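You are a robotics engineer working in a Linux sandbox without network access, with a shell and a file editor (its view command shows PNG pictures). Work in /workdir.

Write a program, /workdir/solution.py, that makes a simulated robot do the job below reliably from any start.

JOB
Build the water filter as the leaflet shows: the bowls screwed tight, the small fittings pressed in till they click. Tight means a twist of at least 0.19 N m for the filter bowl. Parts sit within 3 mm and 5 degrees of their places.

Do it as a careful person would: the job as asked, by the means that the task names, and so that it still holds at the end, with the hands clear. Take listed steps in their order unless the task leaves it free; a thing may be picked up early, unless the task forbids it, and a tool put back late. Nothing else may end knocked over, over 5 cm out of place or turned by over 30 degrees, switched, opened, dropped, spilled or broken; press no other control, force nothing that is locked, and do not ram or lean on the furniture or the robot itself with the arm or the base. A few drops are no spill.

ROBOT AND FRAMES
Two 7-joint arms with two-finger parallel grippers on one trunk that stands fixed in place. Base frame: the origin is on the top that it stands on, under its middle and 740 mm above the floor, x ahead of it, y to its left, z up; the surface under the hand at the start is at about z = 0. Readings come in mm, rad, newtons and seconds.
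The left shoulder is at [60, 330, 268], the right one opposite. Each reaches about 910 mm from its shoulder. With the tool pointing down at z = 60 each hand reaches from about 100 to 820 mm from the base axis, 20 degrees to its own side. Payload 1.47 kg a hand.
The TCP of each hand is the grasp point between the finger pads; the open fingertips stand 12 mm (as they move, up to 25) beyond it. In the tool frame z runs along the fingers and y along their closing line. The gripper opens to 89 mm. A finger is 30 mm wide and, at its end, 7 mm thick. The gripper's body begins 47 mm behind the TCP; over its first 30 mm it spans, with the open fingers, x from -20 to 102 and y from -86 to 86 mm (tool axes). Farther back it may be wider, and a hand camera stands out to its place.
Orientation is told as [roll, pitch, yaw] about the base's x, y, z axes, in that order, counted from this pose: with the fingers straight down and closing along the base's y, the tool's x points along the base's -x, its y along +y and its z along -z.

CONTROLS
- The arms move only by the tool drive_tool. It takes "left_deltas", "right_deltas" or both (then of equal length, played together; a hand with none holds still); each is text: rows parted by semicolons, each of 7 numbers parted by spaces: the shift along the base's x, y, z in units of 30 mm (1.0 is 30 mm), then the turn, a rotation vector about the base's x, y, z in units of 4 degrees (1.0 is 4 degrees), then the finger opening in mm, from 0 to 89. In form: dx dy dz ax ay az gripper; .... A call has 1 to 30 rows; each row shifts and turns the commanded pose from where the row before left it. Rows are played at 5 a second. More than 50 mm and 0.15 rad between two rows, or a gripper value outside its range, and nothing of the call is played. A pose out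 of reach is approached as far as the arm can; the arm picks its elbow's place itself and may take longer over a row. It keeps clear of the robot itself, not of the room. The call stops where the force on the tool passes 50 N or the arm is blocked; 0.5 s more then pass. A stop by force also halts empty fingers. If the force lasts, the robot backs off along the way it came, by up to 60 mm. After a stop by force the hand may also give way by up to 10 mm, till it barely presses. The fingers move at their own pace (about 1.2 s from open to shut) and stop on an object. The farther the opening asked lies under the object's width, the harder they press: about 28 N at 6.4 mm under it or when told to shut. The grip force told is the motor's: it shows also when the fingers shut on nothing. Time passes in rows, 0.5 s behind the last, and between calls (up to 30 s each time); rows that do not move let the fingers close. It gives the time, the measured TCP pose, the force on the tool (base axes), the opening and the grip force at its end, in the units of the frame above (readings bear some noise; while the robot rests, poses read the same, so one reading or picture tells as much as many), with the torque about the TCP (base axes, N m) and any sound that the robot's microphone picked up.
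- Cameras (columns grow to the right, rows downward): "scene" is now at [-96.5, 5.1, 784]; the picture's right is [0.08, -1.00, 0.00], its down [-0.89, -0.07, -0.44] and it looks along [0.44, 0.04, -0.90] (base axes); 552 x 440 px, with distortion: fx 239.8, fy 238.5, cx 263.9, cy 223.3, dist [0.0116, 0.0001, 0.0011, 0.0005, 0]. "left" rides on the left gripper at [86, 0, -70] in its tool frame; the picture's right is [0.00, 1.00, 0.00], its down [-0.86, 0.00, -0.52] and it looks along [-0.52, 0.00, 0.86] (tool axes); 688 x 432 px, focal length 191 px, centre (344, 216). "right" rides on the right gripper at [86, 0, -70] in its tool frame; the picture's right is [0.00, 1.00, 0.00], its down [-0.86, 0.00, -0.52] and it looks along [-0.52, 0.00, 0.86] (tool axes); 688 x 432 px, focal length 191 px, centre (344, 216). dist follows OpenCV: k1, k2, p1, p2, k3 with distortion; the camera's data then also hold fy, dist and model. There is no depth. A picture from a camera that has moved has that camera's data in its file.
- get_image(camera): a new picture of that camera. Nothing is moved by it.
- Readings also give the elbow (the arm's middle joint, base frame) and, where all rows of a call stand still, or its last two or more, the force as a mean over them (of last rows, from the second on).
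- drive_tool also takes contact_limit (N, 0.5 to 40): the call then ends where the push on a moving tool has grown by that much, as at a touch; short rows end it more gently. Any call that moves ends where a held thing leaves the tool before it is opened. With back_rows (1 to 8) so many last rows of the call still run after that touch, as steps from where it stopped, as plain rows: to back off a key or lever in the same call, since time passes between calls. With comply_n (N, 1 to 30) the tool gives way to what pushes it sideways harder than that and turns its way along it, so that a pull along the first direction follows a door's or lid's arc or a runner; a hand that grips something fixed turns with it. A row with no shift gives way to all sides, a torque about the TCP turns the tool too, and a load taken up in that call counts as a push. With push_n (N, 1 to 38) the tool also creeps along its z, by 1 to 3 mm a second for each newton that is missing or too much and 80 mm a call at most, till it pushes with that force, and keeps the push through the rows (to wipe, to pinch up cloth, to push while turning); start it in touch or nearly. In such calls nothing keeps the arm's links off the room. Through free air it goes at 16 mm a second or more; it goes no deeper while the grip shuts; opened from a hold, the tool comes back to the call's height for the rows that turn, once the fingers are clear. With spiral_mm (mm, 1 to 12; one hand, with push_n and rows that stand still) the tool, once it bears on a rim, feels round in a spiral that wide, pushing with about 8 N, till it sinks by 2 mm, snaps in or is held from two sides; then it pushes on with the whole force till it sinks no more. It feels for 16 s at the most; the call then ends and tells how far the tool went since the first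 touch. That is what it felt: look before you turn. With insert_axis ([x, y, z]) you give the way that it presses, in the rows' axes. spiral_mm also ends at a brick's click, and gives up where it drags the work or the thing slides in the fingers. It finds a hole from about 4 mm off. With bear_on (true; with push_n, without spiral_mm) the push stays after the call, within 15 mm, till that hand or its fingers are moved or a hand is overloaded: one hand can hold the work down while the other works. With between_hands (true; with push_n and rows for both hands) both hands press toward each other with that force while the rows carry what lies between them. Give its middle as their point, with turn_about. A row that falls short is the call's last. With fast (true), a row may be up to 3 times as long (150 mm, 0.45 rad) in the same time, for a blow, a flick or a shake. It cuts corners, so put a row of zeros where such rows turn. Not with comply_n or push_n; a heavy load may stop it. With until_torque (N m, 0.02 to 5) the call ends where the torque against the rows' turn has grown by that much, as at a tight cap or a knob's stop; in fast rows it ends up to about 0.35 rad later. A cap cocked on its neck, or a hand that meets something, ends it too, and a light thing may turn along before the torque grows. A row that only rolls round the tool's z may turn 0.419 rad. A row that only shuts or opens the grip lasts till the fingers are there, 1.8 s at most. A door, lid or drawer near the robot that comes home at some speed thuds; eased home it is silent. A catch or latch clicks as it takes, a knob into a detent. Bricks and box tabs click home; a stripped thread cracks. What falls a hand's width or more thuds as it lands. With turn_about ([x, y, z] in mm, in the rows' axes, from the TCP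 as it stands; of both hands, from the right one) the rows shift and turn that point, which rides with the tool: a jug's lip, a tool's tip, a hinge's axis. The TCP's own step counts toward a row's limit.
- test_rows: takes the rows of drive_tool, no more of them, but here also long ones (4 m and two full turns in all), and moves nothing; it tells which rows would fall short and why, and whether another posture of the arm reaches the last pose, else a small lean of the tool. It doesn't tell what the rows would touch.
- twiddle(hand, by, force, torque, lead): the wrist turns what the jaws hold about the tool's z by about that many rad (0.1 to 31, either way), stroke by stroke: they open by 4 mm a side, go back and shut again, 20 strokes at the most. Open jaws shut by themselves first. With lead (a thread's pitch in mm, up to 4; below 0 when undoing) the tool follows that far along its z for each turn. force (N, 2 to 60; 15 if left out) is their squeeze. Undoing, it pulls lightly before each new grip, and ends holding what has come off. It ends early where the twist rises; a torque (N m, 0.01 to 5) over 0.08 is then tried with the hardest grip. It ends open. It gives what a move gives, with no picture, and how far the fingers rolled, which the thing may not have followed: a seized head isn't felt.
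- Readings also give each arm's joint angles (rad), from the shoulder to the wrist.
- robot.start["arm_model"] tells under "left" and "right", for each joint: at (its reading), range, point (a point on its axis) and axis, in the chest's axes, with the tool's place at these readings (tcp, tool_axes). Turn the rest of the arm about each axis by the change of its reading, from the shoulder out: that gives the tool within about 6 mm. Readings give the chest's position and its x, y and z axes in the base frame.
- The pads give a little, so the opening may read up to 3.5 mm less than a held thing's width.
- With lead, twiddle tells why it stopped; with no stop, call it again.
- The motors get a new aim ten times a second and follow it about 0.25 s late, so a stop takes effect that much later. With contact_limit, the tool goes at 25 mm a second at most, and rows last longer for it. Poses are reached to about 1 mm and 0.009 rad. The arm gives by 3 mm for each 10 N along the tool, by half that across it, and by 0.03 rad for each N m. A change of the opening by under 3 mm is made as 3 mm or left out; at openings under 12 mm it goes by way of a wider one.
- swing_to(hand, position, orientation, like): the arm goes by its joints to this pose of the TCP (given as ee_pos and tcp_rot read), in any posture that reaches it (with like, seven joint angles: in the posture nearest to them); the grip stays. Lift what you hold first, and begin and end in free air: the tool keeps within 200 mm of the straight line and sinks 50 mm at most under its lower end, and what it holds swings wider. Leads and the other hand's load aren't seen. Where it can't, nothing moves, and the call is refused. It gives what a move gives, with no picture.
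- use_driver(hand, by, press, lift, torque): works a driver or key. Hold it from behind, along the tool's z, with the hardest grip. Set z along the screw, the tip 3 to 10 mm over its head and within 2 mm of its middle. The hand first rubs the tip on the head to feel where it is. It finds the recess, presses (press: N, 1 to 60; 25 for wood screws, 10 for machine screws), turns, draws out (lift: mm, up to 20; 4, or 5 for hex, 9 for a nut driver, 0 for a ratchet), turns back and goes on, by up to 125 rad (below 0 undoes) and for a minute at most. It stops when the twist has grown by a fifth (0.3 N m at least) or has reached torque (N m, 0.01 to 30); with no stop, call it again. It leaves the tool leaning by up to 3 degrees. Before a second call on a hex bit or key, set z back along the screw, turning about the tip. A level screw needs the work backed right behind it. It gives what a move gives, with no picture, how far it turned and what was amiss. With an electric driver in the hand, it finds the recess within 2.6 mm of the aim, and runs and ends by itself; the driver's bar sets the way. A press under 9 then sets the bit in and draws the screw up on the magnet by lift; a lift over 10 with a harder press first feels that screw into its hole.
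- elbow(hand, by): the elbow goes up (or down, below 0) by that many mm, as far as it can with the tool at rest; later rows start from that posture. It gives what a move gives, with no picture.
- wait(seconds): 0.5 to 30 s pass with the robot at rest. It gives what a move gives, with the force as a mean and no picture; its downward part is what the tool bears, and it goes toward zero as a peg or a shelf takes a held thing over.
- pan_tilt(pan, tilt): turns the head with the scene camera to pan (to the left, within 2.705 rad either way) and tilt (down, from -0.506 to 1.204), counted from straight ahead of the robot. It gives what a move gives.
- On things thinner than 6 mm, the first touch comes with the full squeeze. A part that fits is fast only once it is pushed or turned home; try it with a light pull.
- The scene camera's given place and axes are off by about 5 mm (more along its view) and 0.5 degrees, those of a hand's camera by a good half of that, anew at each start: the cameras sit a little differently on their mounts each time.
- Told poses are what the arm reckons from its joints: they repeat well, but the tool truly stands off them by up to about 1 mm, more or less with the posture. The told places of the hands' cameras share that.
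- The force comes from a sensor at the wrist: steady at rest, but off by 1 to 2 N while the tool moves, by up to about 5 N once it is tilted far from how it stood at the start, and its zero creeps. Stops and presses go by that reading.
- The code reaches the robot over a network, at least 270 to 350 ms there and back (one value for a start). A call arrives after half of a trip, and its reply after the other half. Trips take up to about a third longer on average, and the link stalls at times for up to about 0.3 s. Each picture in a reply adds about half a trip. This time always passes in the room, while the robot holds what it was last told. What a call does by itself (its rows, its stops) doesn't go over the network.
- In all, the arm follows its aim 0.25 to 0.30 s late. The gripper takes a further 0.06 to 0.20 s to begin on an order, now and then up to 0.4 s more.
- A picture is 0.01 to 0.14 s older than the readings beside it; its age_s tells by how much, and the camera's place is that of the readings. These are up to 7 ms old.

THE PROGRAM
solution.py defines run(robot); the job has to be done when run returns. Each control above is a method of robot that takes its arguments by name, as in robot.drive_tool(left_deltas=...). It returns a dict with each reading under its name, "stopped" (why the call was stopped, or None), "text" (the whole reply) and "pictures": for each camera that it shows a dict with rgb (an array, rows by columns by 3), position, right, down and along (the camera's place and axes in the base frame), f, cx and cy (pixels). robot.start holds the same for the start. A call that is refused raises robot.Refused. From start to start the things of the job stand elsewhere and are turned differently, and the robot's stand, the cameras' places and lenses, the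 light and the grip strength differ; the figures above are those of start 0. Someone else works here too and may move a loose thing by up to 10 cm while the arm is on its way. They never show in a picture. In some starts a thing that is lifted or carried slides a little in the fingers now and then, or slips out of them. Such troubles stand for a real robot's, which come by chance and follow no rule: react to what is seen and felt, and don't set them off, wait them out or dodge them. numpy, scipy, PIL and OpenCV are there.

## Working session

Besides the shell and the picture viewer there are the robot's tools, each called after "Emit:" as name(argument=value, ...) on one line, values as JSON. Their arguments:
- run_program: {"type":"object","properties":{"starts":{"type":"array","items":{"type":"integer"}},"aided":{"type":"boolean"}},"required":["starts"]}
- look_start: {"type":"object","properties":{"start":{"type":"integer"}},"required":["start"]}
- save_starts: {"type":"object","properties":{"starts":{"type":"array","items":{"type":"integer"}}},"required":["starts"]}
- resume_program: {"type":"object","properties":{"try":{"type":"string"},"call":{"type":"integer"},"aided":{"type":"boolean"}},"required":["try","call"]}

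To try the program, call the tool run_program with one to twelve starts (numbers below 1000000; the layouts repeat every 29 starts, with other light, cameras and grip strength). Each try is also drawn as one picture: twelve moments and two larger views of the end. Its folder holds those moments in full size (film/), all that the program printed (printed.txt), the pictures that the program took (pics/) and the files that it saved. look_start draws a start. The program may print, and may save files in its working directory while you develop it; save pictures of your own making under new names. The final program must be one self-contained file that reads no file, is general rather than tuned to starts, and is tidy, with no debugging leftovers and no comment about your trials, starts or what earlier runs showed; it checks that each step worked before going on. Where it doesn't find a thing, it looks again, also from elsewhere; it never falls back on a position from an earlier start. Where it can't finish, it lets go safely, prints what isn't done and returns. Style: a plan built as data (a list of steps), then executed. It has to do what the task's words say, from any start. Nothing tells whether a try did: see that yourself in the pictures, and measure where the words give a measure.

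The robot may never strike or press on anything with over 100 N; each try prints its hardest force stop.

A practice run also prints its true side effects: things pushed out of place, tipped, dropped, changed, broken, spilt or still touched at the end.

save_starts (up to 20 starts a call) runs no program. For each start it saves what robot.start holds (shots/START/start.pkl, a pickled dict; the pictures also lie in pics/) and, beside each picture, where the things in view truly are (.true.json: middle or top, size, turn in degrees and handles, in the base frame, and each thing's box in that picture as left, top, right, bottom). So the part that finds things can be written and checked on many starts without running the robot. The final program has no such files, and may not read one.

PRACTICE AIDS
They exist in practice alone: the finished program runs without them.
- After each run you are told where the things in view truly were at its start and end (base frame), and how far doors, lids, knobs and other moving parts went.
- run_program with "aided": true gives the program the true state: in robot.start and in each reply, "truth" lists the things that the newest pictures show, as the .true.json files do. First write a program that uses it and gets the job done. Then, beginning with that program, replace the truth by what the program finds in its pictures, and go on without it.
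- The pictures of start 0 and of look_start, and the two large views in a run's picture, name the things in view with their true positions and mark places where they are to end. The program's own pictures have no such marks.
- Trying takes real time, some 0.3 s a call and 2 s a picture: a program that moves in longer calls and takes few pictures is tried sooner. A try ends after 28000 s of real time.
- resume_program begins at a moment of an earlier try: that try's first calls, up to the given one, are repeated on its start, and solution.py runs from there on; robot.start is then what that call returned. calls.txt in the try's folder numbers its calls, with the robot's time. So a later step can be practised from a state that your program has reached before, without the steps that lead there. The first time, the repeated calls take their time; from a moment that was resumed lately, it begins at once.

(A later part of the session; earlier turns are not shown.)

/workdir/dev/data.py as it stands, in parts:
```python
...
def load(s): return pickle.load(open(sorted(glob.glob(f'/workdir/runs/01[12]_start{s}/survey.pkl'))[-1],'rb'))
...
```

View /tmp/m.png

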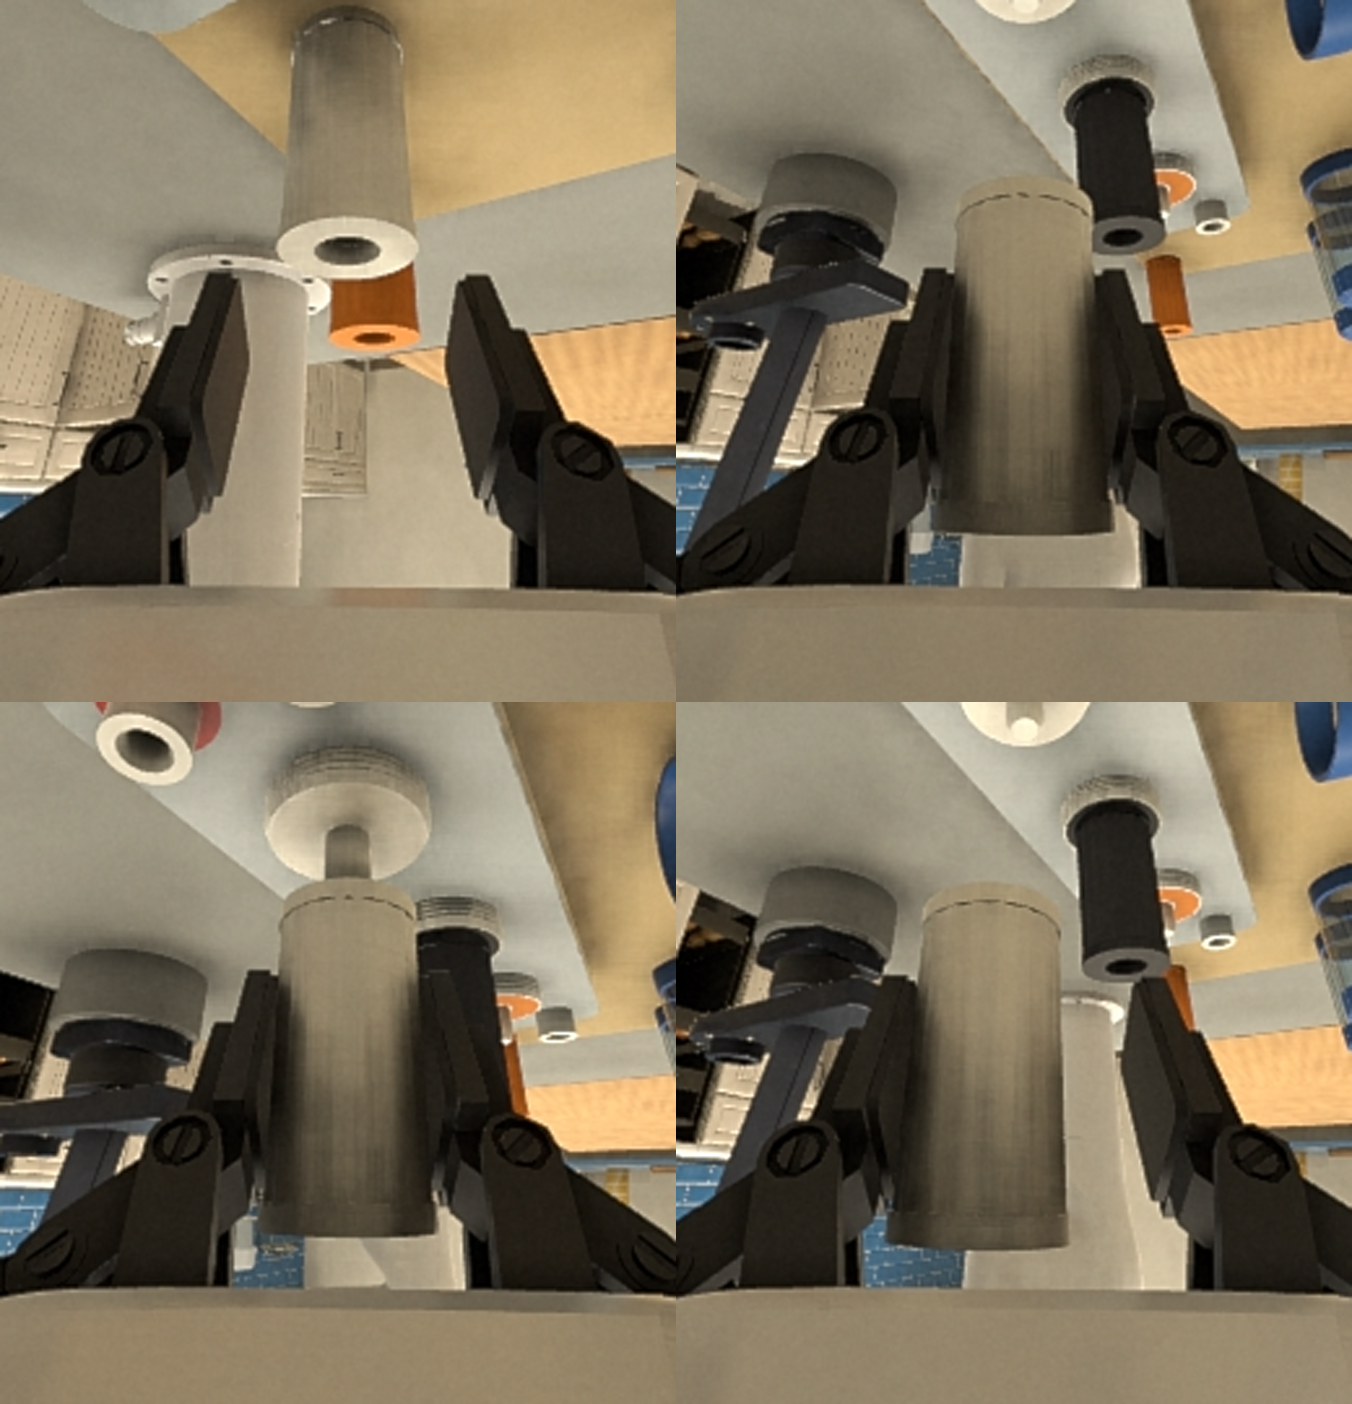

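Emit:
run_program(starts=[251,255,257,261,262,266,269,272])

```text
start 251: the program ran to its end; ended at 1372 s after 643 calls; force stops 0; side effects: none; picture: runs/031_start251/film.png
truly, at the start (base frame, mm): white cartridge middle [130.0, -218.0, 17.0], turned 81.0 degrees; black cartridge middle [456.0, 303.0, 36.0], turned -93.0 degrees; orange cartridge middle [264.0, -351.0, 17.0], turned -164.0 degrees; filter bowl middle [344.0, 182.0, 36.0], turned -104.0 degrees; filter bowl middle [398.0, -165.0, 36.0], turned -19.0 degrees; filter bowl middle [322.0, -340.0, 31.0], turned -146.0 degrees; filter spout middle [403.0, -77.0, 76.0], turned 0.0 degrees; inlet elbow middle [382.0, 270.0, 16.0], turned -166.0 degrees; flush stopper middle [368.0, 345.0, 17.0], turned -120.0 degrees; flow knob middle [333.0, 22.0, 19.0], turned 28.0 degrees; water filter leaflet middle [566.0, 42.0, 133.0], turned -87.0 degrees; beige work board middle [308.0, 35.0, 12.0], turned -90.0 degrees; filter base middle [246.0, 35.0, 39.0], turned -90.0 degrees
truly, at the end (base frame, mm): white cartridge middle [245.0, 121.0, 88.0], turned 5.0 degrees; black cartridge middle [246.0, 37.0, 88.0], turned -93.0 degrees; orange cartridge middle [247.0, -48.0, 88.0], turned 132.0 degrees; filter bowl middle [245.0, 37.0, 89.0], turned -110.0 degrees; filter bowl middle [245.0, 122.0, 89.0], turned 167.0 degrees; filter bowl middle [246.0, -48.0, 89.0], turned 106.0 degrees; filter spout middle [245.0, -106.0, 109.0], turned -91.0 degrees; inlet elbow middle [257.0, 176.0, 62.0], turned -90.0 degrees; flush stopper middle [223.0, 175.0, 58.0], turned -174.0 degrees; flow knob middle [222.0, -107.0, 57.0], turned -105.0 degrees
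The filter is built.

start 255: the program ran to its end; ended at 1184 s after 575 calls; force stops 0; side effects: none; picture: runs/031_start255/film.png
truly, at the start (base frame, mm): white cartridge middle [186.0, -180.0, 44.0], turned -13.0 degrees; black cartridge middle [301.0, 307.0, 44.0], turned -50.0 degrees; orange cartridge middle [192.0, -274.0, 44.0], turned -131.0 degrees; filter bowl middle [360.0, 205.0, 36.0], turned 145.0 degrees; filter bowl middle [358.0, -155.0, 57.0], turned -90.0 degrees; filter bowl middle [413.0, -271.0, 36.0], turned 45.0 degrees; filter spout middle [403.0, -77.0, 76.0], turned 0.0 degrees; inlet elbow middle [163.0, 268.0, 12.0], turned -167.0 degrees; flush stopper middle [474.0, 334.0, 10.0], turned -34.0 degrees; flow knob middle [386.0, -8.0, 19.0], turned -28.0 degrees; water filter leaflet middle [574.0, 73.0, 133.0], turned -94.0 degrees; filter base middle [246.0, 35.0, 39.0], turned -90.0 degrees; beige work board middle [308.0, 35.0, 12.0], turned -90.0 degrees
truly, at the end (base frame, mm): white cartridge middle [246.0, 123.0, 88.0], turned -14.0 degrees; black cartridge middle [246.0, 37.0, 88.0], turned -51.0 degrees; orange cartridge middle [247.0, -48.0, 88.0], turned -117.0 degrees; filter bowl middle [247.0, 38.0, 89.0], turned 12.0 degrees; filter bowl middle [247.0, 123.0, 89.0], turned -79.0 degrees; filter bowl middle [247.0, -47.0, 89.0], turned -32.0 degrees; filter spout middle [245.0, -105.0, 109.0], turned -91.0 degrees; inlet elbow middle [259.0, 177.0, 62.0], turned -90.0 degrees; flush stopper middle [225.0, 177.0, 58.0], turned 28.0 degrees; flow knob middle [223.0, -105.0, 57.0], turned 76.0 degrees
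The filter is built.

start 257: the program ran to its end; ended at 1399 s after 653 calls; force stops 0; side effects: none; picture: runs/031_start257/film.png
truly, at the start (base frame, mm): white cartridge middle [282.0, -192.0, 44.0], turned -10.0 degrees; black cartridge middle [225.0, 323.0, 44.0], turned 98.0 degrees; orange cartridge middle [282.0, -298.0, 17.0], turned -4.0 degrees; filter bowl middle [291.0, 291.0, 36.0], turned 150.0 degrees; filter bowl middle [358.0, -105.0, 57.0], turned -90.0 degrees; filter bowl middle [394.0, -212.0, 36.0], turned -163.0 degrees; filter spout middle [403.0, -27.0, 76.0], turned 0.0 degrees; inlet elbow middle [372.0, 339.0, 16.0], turned -159.0 degrees; flow knob middle [373.0, 279.0, 19.0], turned -2.0 degrees; water filter leaflet middle [581.0, 183.0, 133.0], turned -88.0 degrees; filter base middle [246.0, 85.0, 39.0], turned -90.0 degrees; beige work board middle [308.0, 85.0, 12.0], turned -90.0 degrees
truly, at the end (base frame, mm): white cartridge middle [246.0, 173.0, 88.0], turned -10.0 degrees; black cartridge middle [246.0, 89.0, 88.0], turned 97.0 degrees; orange cartridge middle [247.0, 3.0, 88.0], turned -38.0 degrees; filter bowl middle [246.0, 174.0, 89.0], turned 61.0 degrees; filter bowl middle [246.0, 89.0, 89.0], turned -77.0 degrees; filter bowl middle [247.0, 4.0, 89.0], turned 131.0 degrees; filter spout middle [245.0, -54.0, 109.0], turned -91.0 degrees; inlet elbow middle [258.0, 228.0, 62.0], turned -89.0 degrees; flush stopper middle [224.0, 227.0, 58.0], turned -51.0 degrees; flow knob middle [223.0, -55.0, 57.0], turned -16.0 degrees
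Trying again: the bowl is not where it was.
The filter is built.

start 261: the program ran to its end; ended at 1369 s after 636 calls; force stops 0; side effects: none; picture: runs/031_start261/film.png
truly, at the start (base frame, mm): white cartridge middle [126.0, -136.0, 17.0], turned -93.0 degrees; black cartridge middle [423.0, 385.0, 44.0], turned -19.0 degrees; orange cartridge middle [97.0, -211.0, 18.0], turned 145.0 degrees; filter bowl middle [339.0, 279.0, 36.0], turned 94.0 degrees; filter bowl middle [358.0, -55.0, 57.0], turned -90.0 degrees; filter bowl middle [497.0, -126.0, 29.0], turned 26.0 degrees; filter spout middle [403.0, 23.0, 76.0], turned 0.0 degrees; inlet elbow middle [269.0, 379.0, 16.0], turned 19.0 degrees; flush stopper middle [458.0, 449.0, 9.0], turned 102.0 degrees; flow knob middle [359.0, 95.0, 19.0], turned 31.0 degrees; water filter leaflet middle [592.0, 144.0, 133.0], turned -92.0 degrees; beige work board middle [308.0, 135.0, 12.0], turned -90.0 degrees; filter base middle [246.0, 135.0, 39.0], turned -90.0 degrees
truly, at the end (base frame, mm): white cartridge middle [246.0, 223.0, 88.0], turned -90.0 degrees; black cartridge middle [245.0, 138.0, 88.0], turned -17.0 degrees; orange cartridge middle [245.0, 53.0, 88.0], turned 172.0 degrees; filter bowl middle [245.0, 53.0, 89.0], turned -19.0 degrees; filter bowl middle [245.0, 138.0, 89.0], turned -71.0 degrees; filter bowl middle [245.0, 223.0, 89.0], turned -98.0 degrees; filter spout middle [244.0, -4.0, 109.0], turned -91.0 degrees; inlet elbow middle [257.0, 277.0, 62.0], turned -90.0 degrees; flush stopper middle [223.0, 277.0, 58.0], turned 41.0 degrees; flow knob middle [221.0, -5.0, 57.0], turned 18.0 degrees
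Trying again: the left hand has lost what it held.
The filter is built.

start 262: the program ran to its end; ended at 1428 s after 697 calls; force stops 0; side effects: none; picture: runs/031_start262/film.png
truly, at the start (base frame, mm): white cartridge middle [250.0, -222.0, 44.0], turned -140.0 degrees; black cartridge middle [220.0, 240.0, 44.0], turned -48.0 degrees; orange cartridge middle [170.0, -350.0, 17.0], turned 170.0 degrees; filter bowl middle [403.0, 224.0, 36.0], turned -132.0 degrees; filter bowl middle [358.0, -155.0, 57.0], turned -90.0 degrees; filter bowl middle [306.0, -293.0, 36.0], turned -90.0 degrees; filter spout middle [403.0, -77.0, 76.0], turned 0.0 degrees; inlet elbow middle [323.0, 296.0, 16.0], turned 146.0 degrees; flush stopper middle [308.0, 364.0, 17.0], turned -166.0 degrees; flow knob middle [350.0, -22.0, 19.0], turned 144.0 degrees; water filter leaflet middle [567.0, 134.0, 133.0], turned -88.0 degrees; beige work board middle [308.0, 35.0, 12.0], turned -90.0 degrees; filter base middle [246.0, 35.0, 39.0], turned -90.0 degrees
truly, at the end (base frame, mm): white cartridge middle [246.0, 123.0, 88.0], turned -142.0 degrees; black cartridge middle [246.0, 38.0, 88.0], turned -48.0 degrees; orange cartridge middle [246.0, -47.0, 88.0], turned -67.0 degrees; filter bowl middle [246.0, 38.0, 89.0], turned 16.0 degrees; filter bowl middle [246.0, 123.0, 89.0], turned -77.0 degrees; filter bowl middle [246.0, -47.0, 89.0], turned -2.0 degrees; filter spout middle [245.0, -105.0, 109.0], turned -91.0 degrees; inlet elbow middle [258.0, 177.0, 62.0], turned -90.0 degrees; flush stopper middle [224.0, 177.0, 58.0], turned 4.0 degrees; flow knob middle [222.0, -105.0, 57.0], turned 52.0 degrees
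Trying again: the right hand has lost what it held.
The filter is built.

start 266: the program ran to its end; ended at 1219 s after 560 calls; force stops 0; side effects: none; picture: runs/031_start266/film.png
truly, at the start (base frame, mm): white cartridge middle [262.0, -184.0, 44.0], turned 171.0 degrees; black cartridge middle [279.0, 287.0, 44.0], turned 167.0 degrees; orange cartridge middle [127.0, -242.0, 17.0], turned 87.0 degrees; filter bowl middle [341.0, 206.0, 36.0], turned -101.0 degrees; filter bowl middle [365.0, -163.0, 36.0], turned 96.0 degrees; filter bowl middle [362.0, -269.0, 36.0], turned -76.0 degrees; filter spout middle [403.0, -77.0, 76.0], turned 0.0 degrees; inlet elbow middle [395.0, 294.0, 16.0], turned 88.0 degrees; flush stopper middle [461.0, 366.0, 9.0], turned 5.0 degrees; flow knob middle [359.0, 79.0, 19.0], turned 149.0 degrees; water filter leaflet middle [595.0, 61.0, 133.0], turned -91.0 degrees; filter base middle [246.0, 35.0, 39.0], turned -90.0 degrees; beige work board middle [308.0, 35.0, 12.0], turned -90.0 degrees
truly, at the end (base frame, mm): white cartridge middle [246.0, 121.0, 88.0], turned 174.0 degrees; black cartridge middle [246.0, 37.0, 88.0], turned 173.0 degrees; orange cartridge middle [247.0, -48.0, 88.0], turned 120.0 degrees; filter bowl middle [246.0, 37.0, 89.0], turned -112.0 degrees; filter bowl middle [246.0, 122.0, 89.0], turned 8.0 degrees; filter bowl middle [247.0, -48.0, 89.0], turned -35.0 degrees; filter spout middle [246.0, -106.0, 109.0], turned -90.0 degrees; inlet elbow middle [257.0, 176.0, 62.0], turned -89.0 degrees; flush stopper middle [223.0, 176.0, 58.0], turned 109.0 degrees; flow knob middle [223.0, -106.0, 57.0], turned 149.0 degrees
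The filter is built.

start 269: the program ran to its end; ended at 1406 s after 668 calls; force stops 0; side effects: none; picture: runs/031_start269/film.png
truly, at the start (base frame, mm): white cartridge middle [119.0, -208.0, 17.0], turned 90.0 degrees; black cartridge middle [314.0, 284.0, 44.0], turned 83.0 degrees; orange cartridge middle [247.0, -293.0, 44.0], turned 75.0 degrees; filter bowl middle [391.0, 214.0, 36.0], turned -45.0 degrees; filter bowl middle [267.0, -182.0, 36.0], turned -26.0 degrees; filter bowl middle [437.0, -289.0, 35.0], turned -18.0 degrees; filter spout middle [403.0, -77.0, 76.0], turned 0.0 degrees; inlet elbow middle [169.0, 232.0, 12.0], turned 168.0 degrees; flush stopper middle [361.0, 360.0, 18.0], turned 113.0 degrees; flow knob middle [424.0, 12.0, 19.0], turned 116.0 degrees; water filter leaflet middle [593.0, 42.0, 133.0], turned -91.0 degrees; filter base middle [246.0, 35.0, 39.0], turned -90.0 degrees; beige work board middle [308.0, 35.0, 12.0], turned -90.0 degrees
truly, at the end (base frame, mm): white cartridge middle [247.0, 123.0, 88.0], turned -164.0 degrees; black cartridge middle [247.0, 39.0, 88.0], turned 84.0 degrees; orange cartridge middle [247.0, -47.0, 88.0], turned 75.0 degrees; filter bowl middle [247.0, 39.0, 89.0], turned 16.0 degrees; filter bowl middle [246.0, 124.0, 89.0], turned 24.0 degrees; filter bowl middle [247.0, -46.0, 89.0], turned -37.0 degrees; filter spout middle [246.0, -104.0, 109.0], turned -91.0 degrees; inlet elbow middle [258.0, 178.0, 62.0], turned -90.0 degrees; flush stopper middle [224.0, 178.0, 58.0], turned 34.0 degrees; flow knob middle [223.0, -104.0, 57.0], turned 140.0 degrees
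The filter is built.

start 272: the program ran to its end; ended at 1258 s after 570 calls; force stops 0; side effects: none; picture: runs/031_start272/film.png
truly, at the start (base frame, mm): white cartridge middle [211.0, -179.0, 44.0], turned -169.0 degrees; black cartridge middle [265.0, 280.0, 44.0], turned 50.0 degrees; orange cartridge middle [312.0, -264.0, 44.0], turned 163.0 degrees; filter bowl middle [341.0, 187.0, 36.0], turned 93.0 degrees; filter bowl middle [344.0, -25.0, 36.0], turned -87.0 degrees; filter bowl middle [428.0, -257.0, 36.0], turned 0.0 degrees; filter spout middle [403.0, -77.0, 76.0], turned 0.0 degrees; inlet elbow middle [410.0, 275.0, 16.0], turned -34.0 degrees; flush stopper middle [418.0, 387.0, 10.0], turned 116.0 degrees; flow knob middle [414.0, 169.0, 19.0], turned 93.0 degrees; water filter leaflet middle [588.0, 111.0, 133.0], turned -90.0 degrees; filter base middle [246.0, 35.0, 39.0], turned -90.0 degrees; beige work board middle [308.0, 35.0, 12.0], turned -90.0 degrees
truly, at the end (base frame, mm): white cartridge middle [246.0, 122.0, 88.0], turned -169.0 degrees; black cartridge middle [246.0, 38.0, 88.0], turned 52.0 degrees; orange cartridge middle [247.0, -47.0, 88.0], turned 164.0 degrees; filter bowl middle [245.0, 123.0, 89.0], turned 71.0 degrees; filter bowl middle [246.0, 38.0, 89.0], turned 16.0 degrees; filter bowl middle [246.0, -47.0, 89.0], turned -31.0 degrees; filter spout middle [245.0, -105.0, 109.0], turned -91.0 degrees; inlet elbow middle [257.0, 177.0, 62.0], turned -90.0 degrees; flush stopper middle [223.0, 176.0, 58.0], turned -80.0 degrees; flow knob middle [222.0, -106.0, 57.0], turned 79.0 degrees
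The filter is built.
```

```bash
cd /workdir; cmp solution.py dev/solution_030.py; ls runs/031_start261/film; python3 - <<'E'
import glob,cv2,numpy as np,os
ims=[]
for r in sorted(glob.glob('/workdir/runs/03[01]_*')):
    f=sorted(glob.glob(r+'/film/*.png'))[-1]; im=cv2.imread(f); h,w=im.shape[:2]
    im=cv2.resize(im[int(h*.22):int(h*.72),int(w*.22):int(w*.80)],(380,290),interpolation=cv2.INTER_CUBIC); cv2.putText(im,os.path.basename(r)[4:]+' '+os.path.basename(f),(3,14),0,.5,(0,255,255),1); ims.append(im)
ims+=[0*ims[0]]
cv2.imwrite('/tmp/m.png',np.vstack([np.hstack(ims[i:i+4]) for i in range(0,16,4)]))
E
```

```text
00_0s.png
01_37s.png
02_95s.png
03_155s.png
04_217s.png
05_309s.png
06_447s.png
07_621s.png
08_819s.png
09_1013s.png
10_1185s.png
11_1369s.png
```

View /tmp/m.png

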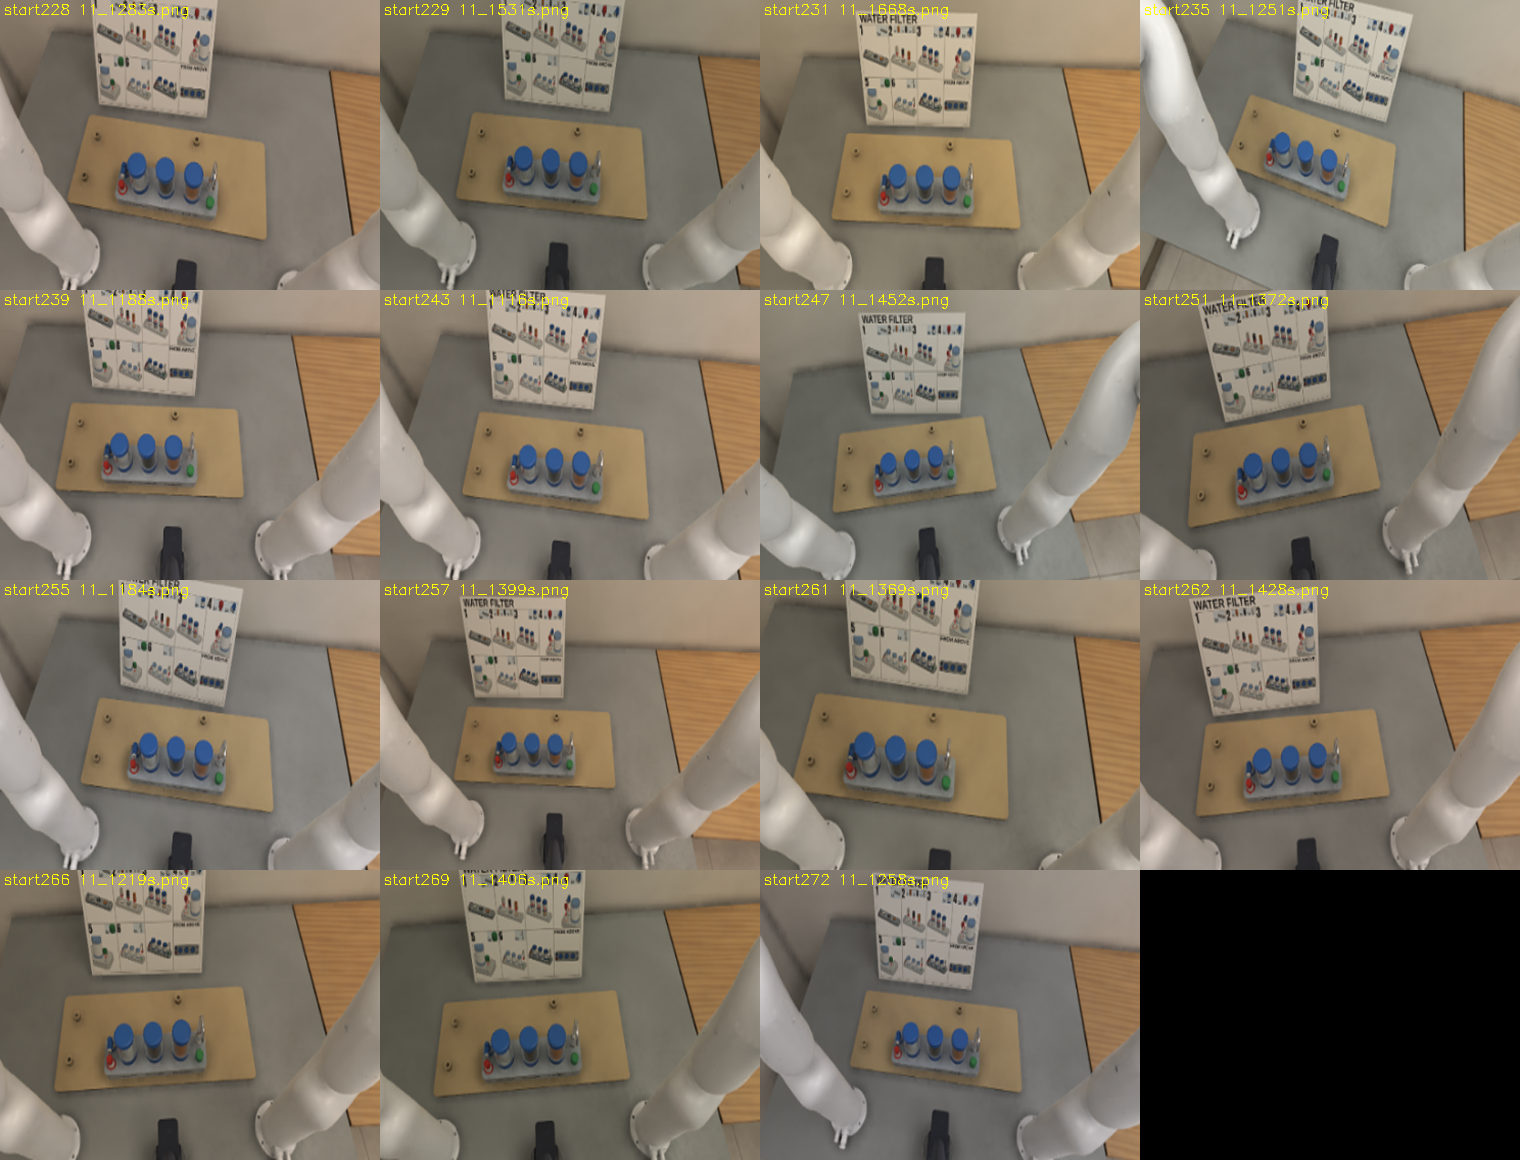

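```bash
cd /workdir; cat src/i_job.py src/e_motion.py
```

```text
# ---------------------------------------------------------------------------------------------------- the job

# The leaflet's steps; those that share a stage may be taken in any order. Places are in the frame of the filter's base.
Step = namedtuple("Step", "stage name kind place fitting finish", defaults=[None])
PLAN = [
    Step(1, "black cartridge", CARTRIDGES[BLACK], (*SEATS[BLACK], 44), ON_A_PEG),
    Step(1, "white cartridge", CARTRIDGES[WHITE], (*SEATS[WHITE], 44), ON_A_PEG),
    Step(1, "orange cartridge", CARTRIDGES[ORANGE], (*SEATS[ORANGE], 44), ON_A_PEG),
    Step(2, "middle bowl", BOWL, (*SEATS[BLACK], 40), ON_A_THREAD, Fitter.screw_tight),
    Step(3, "left bowl", BOWL, (*SEATS[WHITE], 40), ON_A_THREAD, Fitter.screw_tight),
    Step(4, "right bowl", BOWL, (*SEATS[ORANGE], 40), ON_A_THREAD, Fitter.screw_tight),
    Step(5, "flush stopper", STOPPER, (*RED_SOCKET, 34), IN_A_SOCKET),
    Step(6, "inlet elbow", ELBOW, (*BLUE_SOCKET, 34), IN_A_SOCKET),
    Step(7, "flow knob", KNOB, (*KNOB_SHAFT, 38), ON_A_SHAFT),
    Step(8, "spout", SPOUT, (*SPOUT_SOCKET, 34), IN_A_HOLE, Fitter.press_spout),
]
SEARCH_ORDER = (BOWL, CARTRIDGES[ORANGE], KNOB, STOPPER, ELBOW, CARTRIDGES[BLACK], CARTRIDGES[WHITE], SPOUT)
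TURNS_PER_STEP, TURNS_PER_IMPASSE = 40, 8


def still_open(bench, steps):
    mounted = [part for part in bench.parts if part.seat is not None]
    return [step for step in steps
            if not any(part.kind is step.kind and np.allclose(part.seat[:2, 3], step.place[:2]) for part in mounted)]


def next_move(fitter, choices):
    """The move that brings one of the choices (step, part, seat) nearer, if need be by setting a part aside."""
    body, bench = fitter.body, fitter.bench
    for margin, (step, part, seat) in product((1.0, 0.0), choices):
        for other in bench.leaning_on(part):
            if move := Planner(body, bench, other, margin).aside():
                return step, other, move
        if move := Planner(body, bench, part, margin).towards(seat):
            return step, part, move
    step, part, seat = choices[0]
    others = [other for other in bench.loose() if other is not part and other.pose is not None]
    at_seat, at_part = ([other for other in others if other.kind.shape.at(other.pose).distance(point, 100.0) < 70]
                        for point in (seat[:3, 3], apply(part.pose, [part.kind.middle])[0]))
    for other in at_seat + [part] + at_part:
        planner = Planner(body, bench, other, 0.0)
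        if move := planner.aside() or planner.nudge():
            return step, other, move
    raise Impasse(f"no way to take the {part.name} was found")


def advance(fitter, steps):
    """Makes one move for one of the steps."""
    bench = fitter.bench
    for part in bench.loose():
        if part.kind is steps[0].kind is SPOUT and part.pose is not None:
            fitter.inspect(part)
    choices = [(step, part, bench.base @ pose(step.place)) for step in steps
               for part in bench.loose() if part.kind is step.kind and part.pose is not None]
    if not choices:
        raise Impasse(f"the {steps[0].name} was not found")
    choices.sort(key=lambda choice: (steps.index(choice[0]), np.linalg.norm((choice[1].pose - choice[2])[:3, 3])))
    step, part, seat = choices[0]
    if not part.stands_at(seat) or (step.fitting.clicks and not part.clicked):
        step, part, move = next_move(fitter, choices)
        final = np.linalg.norm(move.goal[:3, 3] - apply(bench.base, [step.place])) < 1
        note("move", part=part, move=move, final=final)
        if not move.width:
            return fitter.push_aside(part, move)
        fitter.carry_out(part, move, step.fitting if final else IN_A_HOLE if bench.in_holder(move.goal) else ON_A_TOP)
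        if not final:
            fitter.recheck(part, move.hand.look())
            return
        fitter.confirm(part, pose(step.place), step.fitting)
    if step.finish:
        step.finish(fitter, part)
    part.seat = pose(step.place - THREAD_LENGTH * (step.kind is BOWL) * Z)
    bench.put_base(bench.base)


def work_through(fitter, plan):
    """Works at the first stage with open steps till all are done or the turns for a stage are used up."""
    turns = Counter(step.stage for step in plan * TURNS_PER_STEP)
    while (steps := still_open(fitter.bench, plan)) and turns[stage := steps[0].stage] > 0:
        turns[stage] -= 1
        try:
            note("state", fitter=fitter)
            if fitter.in_doubt:
                fitter.survey()
            else:
                advance(fitter, [step for step in steps if step.stage == stage])
        except (Trouble, ValueError) as trouble:
            turns[stage] -= TURNS_PER_IMPASSE * isinstance(trouble, (Impasse, ValueError))
            print(f"Trying again: {trouble}.")
            note("trouble", text=str(trouble))
            fitter.recover()


def run(robot):
    parts = [Part("bowl" if step.kind is BOWL else step.name, step.kind) for step in PLAN]
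    fitter = Fitter(robot, sorted(parts, key=lambda part: SEARCH_ORDER.index(part.kind)))
    note("begin", fitter=fitter)
    work_through(fitter, PLAN)
    fitter.stand_clear()
    missing = [step.name for step in still_open(fitter.bench, PLAN)]
    print(f"Not done: {', '.join(missing)}." if missing else "The filter is built.")
    note("end", fitter=fitter)
# ---------------------------------------------------------------------------------------------------- moving

class Body:
    """The robot: passes orders on and keeps the newest readings."""

    def __init__(self, robot):
        self.robot, self.readings = robot, dict(robot.start)
        self.hands = [Hand(self, name, arm) for name, arm in arms_of(robot.start).items()]
        self.active, self.sounds = self.hands[0], []
        self.frame = MAST + joined(hand.arm.column for hand in self.hands)
        self.guards = MAST + joined(hand.arm.guard for hand in self.hands)

    def call(self, control, **arguments):
        try:
            reply = getattr(self.robot, control)(**arguments)
        except self.robot.Refused as refusal:
            raise Refusal(f"{control} was refused: {refusal}") from None
        self.readings.update(reply)
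        self.sounds += re.findall(r"snap|pop", " ".join(re.findall(r"heard:.*", reply["text"])))
        return reply

    def other(self, hand):
        return self.hands[hand is self.hands[0]]


class Hand:
    """One arm with its gripper and its camera."""

    def __init__(self, body, name, arm):
        self.body, self.name, self.arm = body, name, arm
        self.side = np.sign(arm.foot[1])
        self.opening, self.loaded, self.mount, self.failures = OPEN, False, None, []

    def _reading(self, key):
        return np.asarray(self.body.readings[f"{self.name}_{key}"], float)

    tool = property(lambda self: pose(self._reading("ee_pos"), tool_turn(*self._reading("tcp_rot"))))
    joints = property(lambda self: self._reading("joint angles"))
    gap = property(lambda self: float(self._reading("finger_gap")))
    force = property(lambda self: self._reading("ft_force"))
    moment = property(lambda self: self._reading("moment"))
    holding = property(lambda self: self.gap > self.opening + 3 and self._reading("gripper_force") > 10)

    def surroundings(self):
        """The rest of the robot."""
        other = self.body.other(self)
        return self.body.frame + other.arm.solids(other.joints)

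    def in_sight(self):
        """The rest of the robot, with the other gripper as it looks."""
        other = self.body.other(self)
        gripper = (fingers(other.gap) + PALM).at(other.tool)
        return self.body.frame + other.arm.solids(other.joints)[:len(ARM_BALLS)] + gripper

    def look(self):
        """A view from the hand at rest."""
        self.body.call("wait", seconds=0.5)
        picture = self.body.call("get_image", camera=self.name)["pictures"][self.name]
        robot = (fingers(self.gap) + PALM[:2]).at(self.tool) + self.arm.solids(self.joints)[:8] + self.in_sight()
        return View(picture, self.tool @ (CAMERA_MOUNT if self.mount is None else self.mount), robot)

    def calibrate(self, views):
        """Finds how the camera sits from its views of the open fingers, and corrects these views."""
        self.mount = mount_from([View(view.picture, CAMERA_MOUNT, finger_links(OPEN)) for view in views])
        for view in views:
            view.frame = view.frame @ inverse(CAMERA_MOUNT) @ self.mount

    def drive(self, path, **options):
        """Plays poses as rows, counted from the tool's present pose; says what stopped them, if anything."""
        path = np.concatenate([[self.tool], path])
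        shifts, turns = np.diff(path[:, :3, 3], axis=0), rotvec(path[1:, :3, :3] @ np.swapaxes(path[:-1, :3, :3], 1, 2))
        rows = [" ".join(f"{value:.4f}" for value in (*shift / 30, *turn / (4 * DEG), self.opening))
                for shift, turn in zip(shifts, turns)]
        for first in range(0, len(rows), 30):
            reply = self.body.call("drive_tool", **{f"{self.name}_deltas": ";".join(rows[first:first + 30])}, **options)
            if self.loaded and not self.holding:
                self.loaded = False
                raise Trouble(f"the {self.name} hand has lost what it held")
            if reply["stopped"] or "out of reach" in reply["text"]:
                return reply["stopped"] or "out of reach"
        return ""

    def travel(self, *poses, step=25.0):
        """Goes through free air by straight legs."""
        if self.drive(through([self.tool, *poses], step=step)) or np.linalg.norm((self.tool - poses[-1])[:3, 3]) > 12:
            raise Trouble(f"the {self.name} hand did not arrive")

    def creep(self, *poses, limit=4.0, step=2.0):
        """Goes slowly by straight legs till the push has grown by the limit; says what stopped it, if anything."""
        return self.drive(through([self.tool, *poses], step=step), contact_limit=limit)

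    def grip(self, opening):
        self.opening, self.loaded = float(np.clip(opening, 0, OPEN)), False
        self.drive([self.tool])
        self.loaded = self.holding

    def swing(self, goal, obstacles):
        """Takes the empty hand to a posture by its joints, round the obstacles; where a way is refused, by another."""
        for refused in range(4):
            if (corners := next(islice(self.routes(goal, obstacles), 3 * refused, None), None)) is None:
                break
            with suppress(Refusal):
                for start, end in pairwise(corners):
                    for joints in np.linspace(start, end, int(np.abs(end - start)[:6].max() / 0.9) + 2)[1:]:
                        self._swing_to(joints)
                return
        raise Trouble(f"no free way for the {self.name} arm")

    def _swing_to(self, joints):
        target = self.arm.tools(joints[None])[0]
        angles = Rotation.from_matrix(target[:3, :3] @ TOOL_DOWN).as_euler("xyz")
        reply = self.body.call("swing_to", hand=self.name, position=target[:3, 3].tolist(), orientation=angles.tolist(),
                               like=joints.tolist())
        if reply["stopped"]:
            raise Trouble(f"the swing was stopped: {reply['stopped']}")

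    def park(self, obstacles):
        if np.abs(self.joints - PARKED)[:6].max() > 0.25:
            self.swing(np.r_[PARKED[:6], self.joints[6]], obstacles + self.surroundings())

    def routes(self, goal, obstacles):
        """Chains of postures from the present one to the goal between which the joints can turn evenly."""
        start, chance = self.joints, np.random.default_rng(int(self.body.readings["time"]))
        needed = min(22.0, self.arm.clearance(np.array([start, goal]), obstacles, True).min() - 3)

        def free(a, b):
            passed = np.linspace(a, b, int(np.abs(b - a).max() / 0.06) + 2)
            return self.arm.clearance(passed, obstacles, True).min() >= needed

        if free(start, goal):
            yield start, goal
        scatter = chance.normal(size=(300, 7)) * np.linspace(0.15, 0.8, 300)[:, None] * (1, 1, 1, 1, 1, 1, 0.5)
        stops, firsts, lasts = start + chance.random((300, 1)) * (goal - start) + scatter, [], []
        for stop in stops[(self.arm.room(stops) > 0.15) & (self.arm.clearance(stops, obstacles, True) > 30)]:
            first, last = free(start, stop), free(stop, goal)
            if first and last:
                yield start, stop, goal
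            firsts, lasts = firsts + [stop] * int(first), lasts + [stop] * int(last)
        for first, last in sorted(product(firsts, lasts), key=lambda pair: np.abs(pair[0] - pair[1]).max())[:150]:
            if free(first, last):
                yield start, first, last, goal

    def go_to(self, targets, obstacles):
        """Swings to the handiest of some poses."""
        choices = self.arm.postures(targets)[0]
        if len(choices):
            choices = choices[self.arm.clearance(choices, obstacles, True) > 20]
        effort = self.arm.strain(choices) + 0.15 * np.abs(choices - self.joints).sum(1)
        for goal in choices[np.argsort(effort)[:6]]:
            if any(self.routes(goal, obstacles)):
                return self.swing(goal, obstacles)
        raise Trouble(f"the {self.name} hand cannot get there")
```

```bash
cd /workdir; cat > dev/t_events.py <<'E'
import glob,os,cv2,json,sys,numpy as np
rows=[]
for run in sorted(glob.glob('/workdir/runs/'+sys.argv[1])):
    msgs=[l.strip() for l in open(run+'/printed.txt') if l.startswith('Trying')]
    if not msgs: continue
    calls=[l.split() for l in open(run+'/calls.txt') if 'get_image' in l]
    files=sorted((f for f in glob.glob(run+'/pics/*.png') if not os.path.basename(f).startswith('000_')),key=lambda f:int(os.path.basename(f).split('_')[0]))
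    J=[json.load(open(f[:-3]+'json')) for f in files]
    first=[i for i,j in enumerate(J) if np.linalg.norm(np.array(j['position'])*(1,np.sign(j['position'][1]),1)-(250,476,320))<14]
    starts=[i for i in first if i>8 and i-4 not in first]
    print(os.path.basename(run),[(calls[i][0],calls[i][1]) for i in starts],msgs)
    for i in starts:
        ims=[]
        for k in (i-3,i-2,i-1,i+1):
            im=cv2.resize(cv2.imread(files[k]),None,fx=.55,fy=.55,interpolation=cv2.INTER_AREA); cv2.putText(im,f'{run[-3:]} c{calls[k][0]} t{calls[k][1]} {files[k][-9:-4]}',(3,14),0,.5,(0,255,255),1); ims.append(im)
        rows.append(np.hstack(ims))
for n in range(0,len(rows),5): cv2.imwrite(f'/tmp/m{n//5}.png',np.vstack(rows[n:n+5]))
E
python3 dev/t_events.py '03[01]_*'
```

```text
030_start229 [('518', '1154.0')] ['Trying again: the right hand has lost what it held.']
030_start231 [('117', '242.4'), ('232', '474.4'), ('489', '1085.3'), ('731', '1532.5')] ['Trying again: the white cartridge has not stayed in its place.', 'Trying again: the bowl is not where it was.', 'Trying again: the left hand has lost what it held.', 'Trying again: the spout has not clicked in.']
030_start247 [('121', '257.6'), ('451', '1026.8')] ['Trying again: the left hand has lost what it held.', 'Trying again: the right hand has lost what it held.']
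031_start257 [('308', '684.2')] ['Trying again: the bowl is not where it was.']
031_start261 [('148', '309.8')] ['Trying again: the left hand has lost what it held.']
031_start262 [('402', '870.7')] ['Trying again: the right hand has lost what it held.']
```

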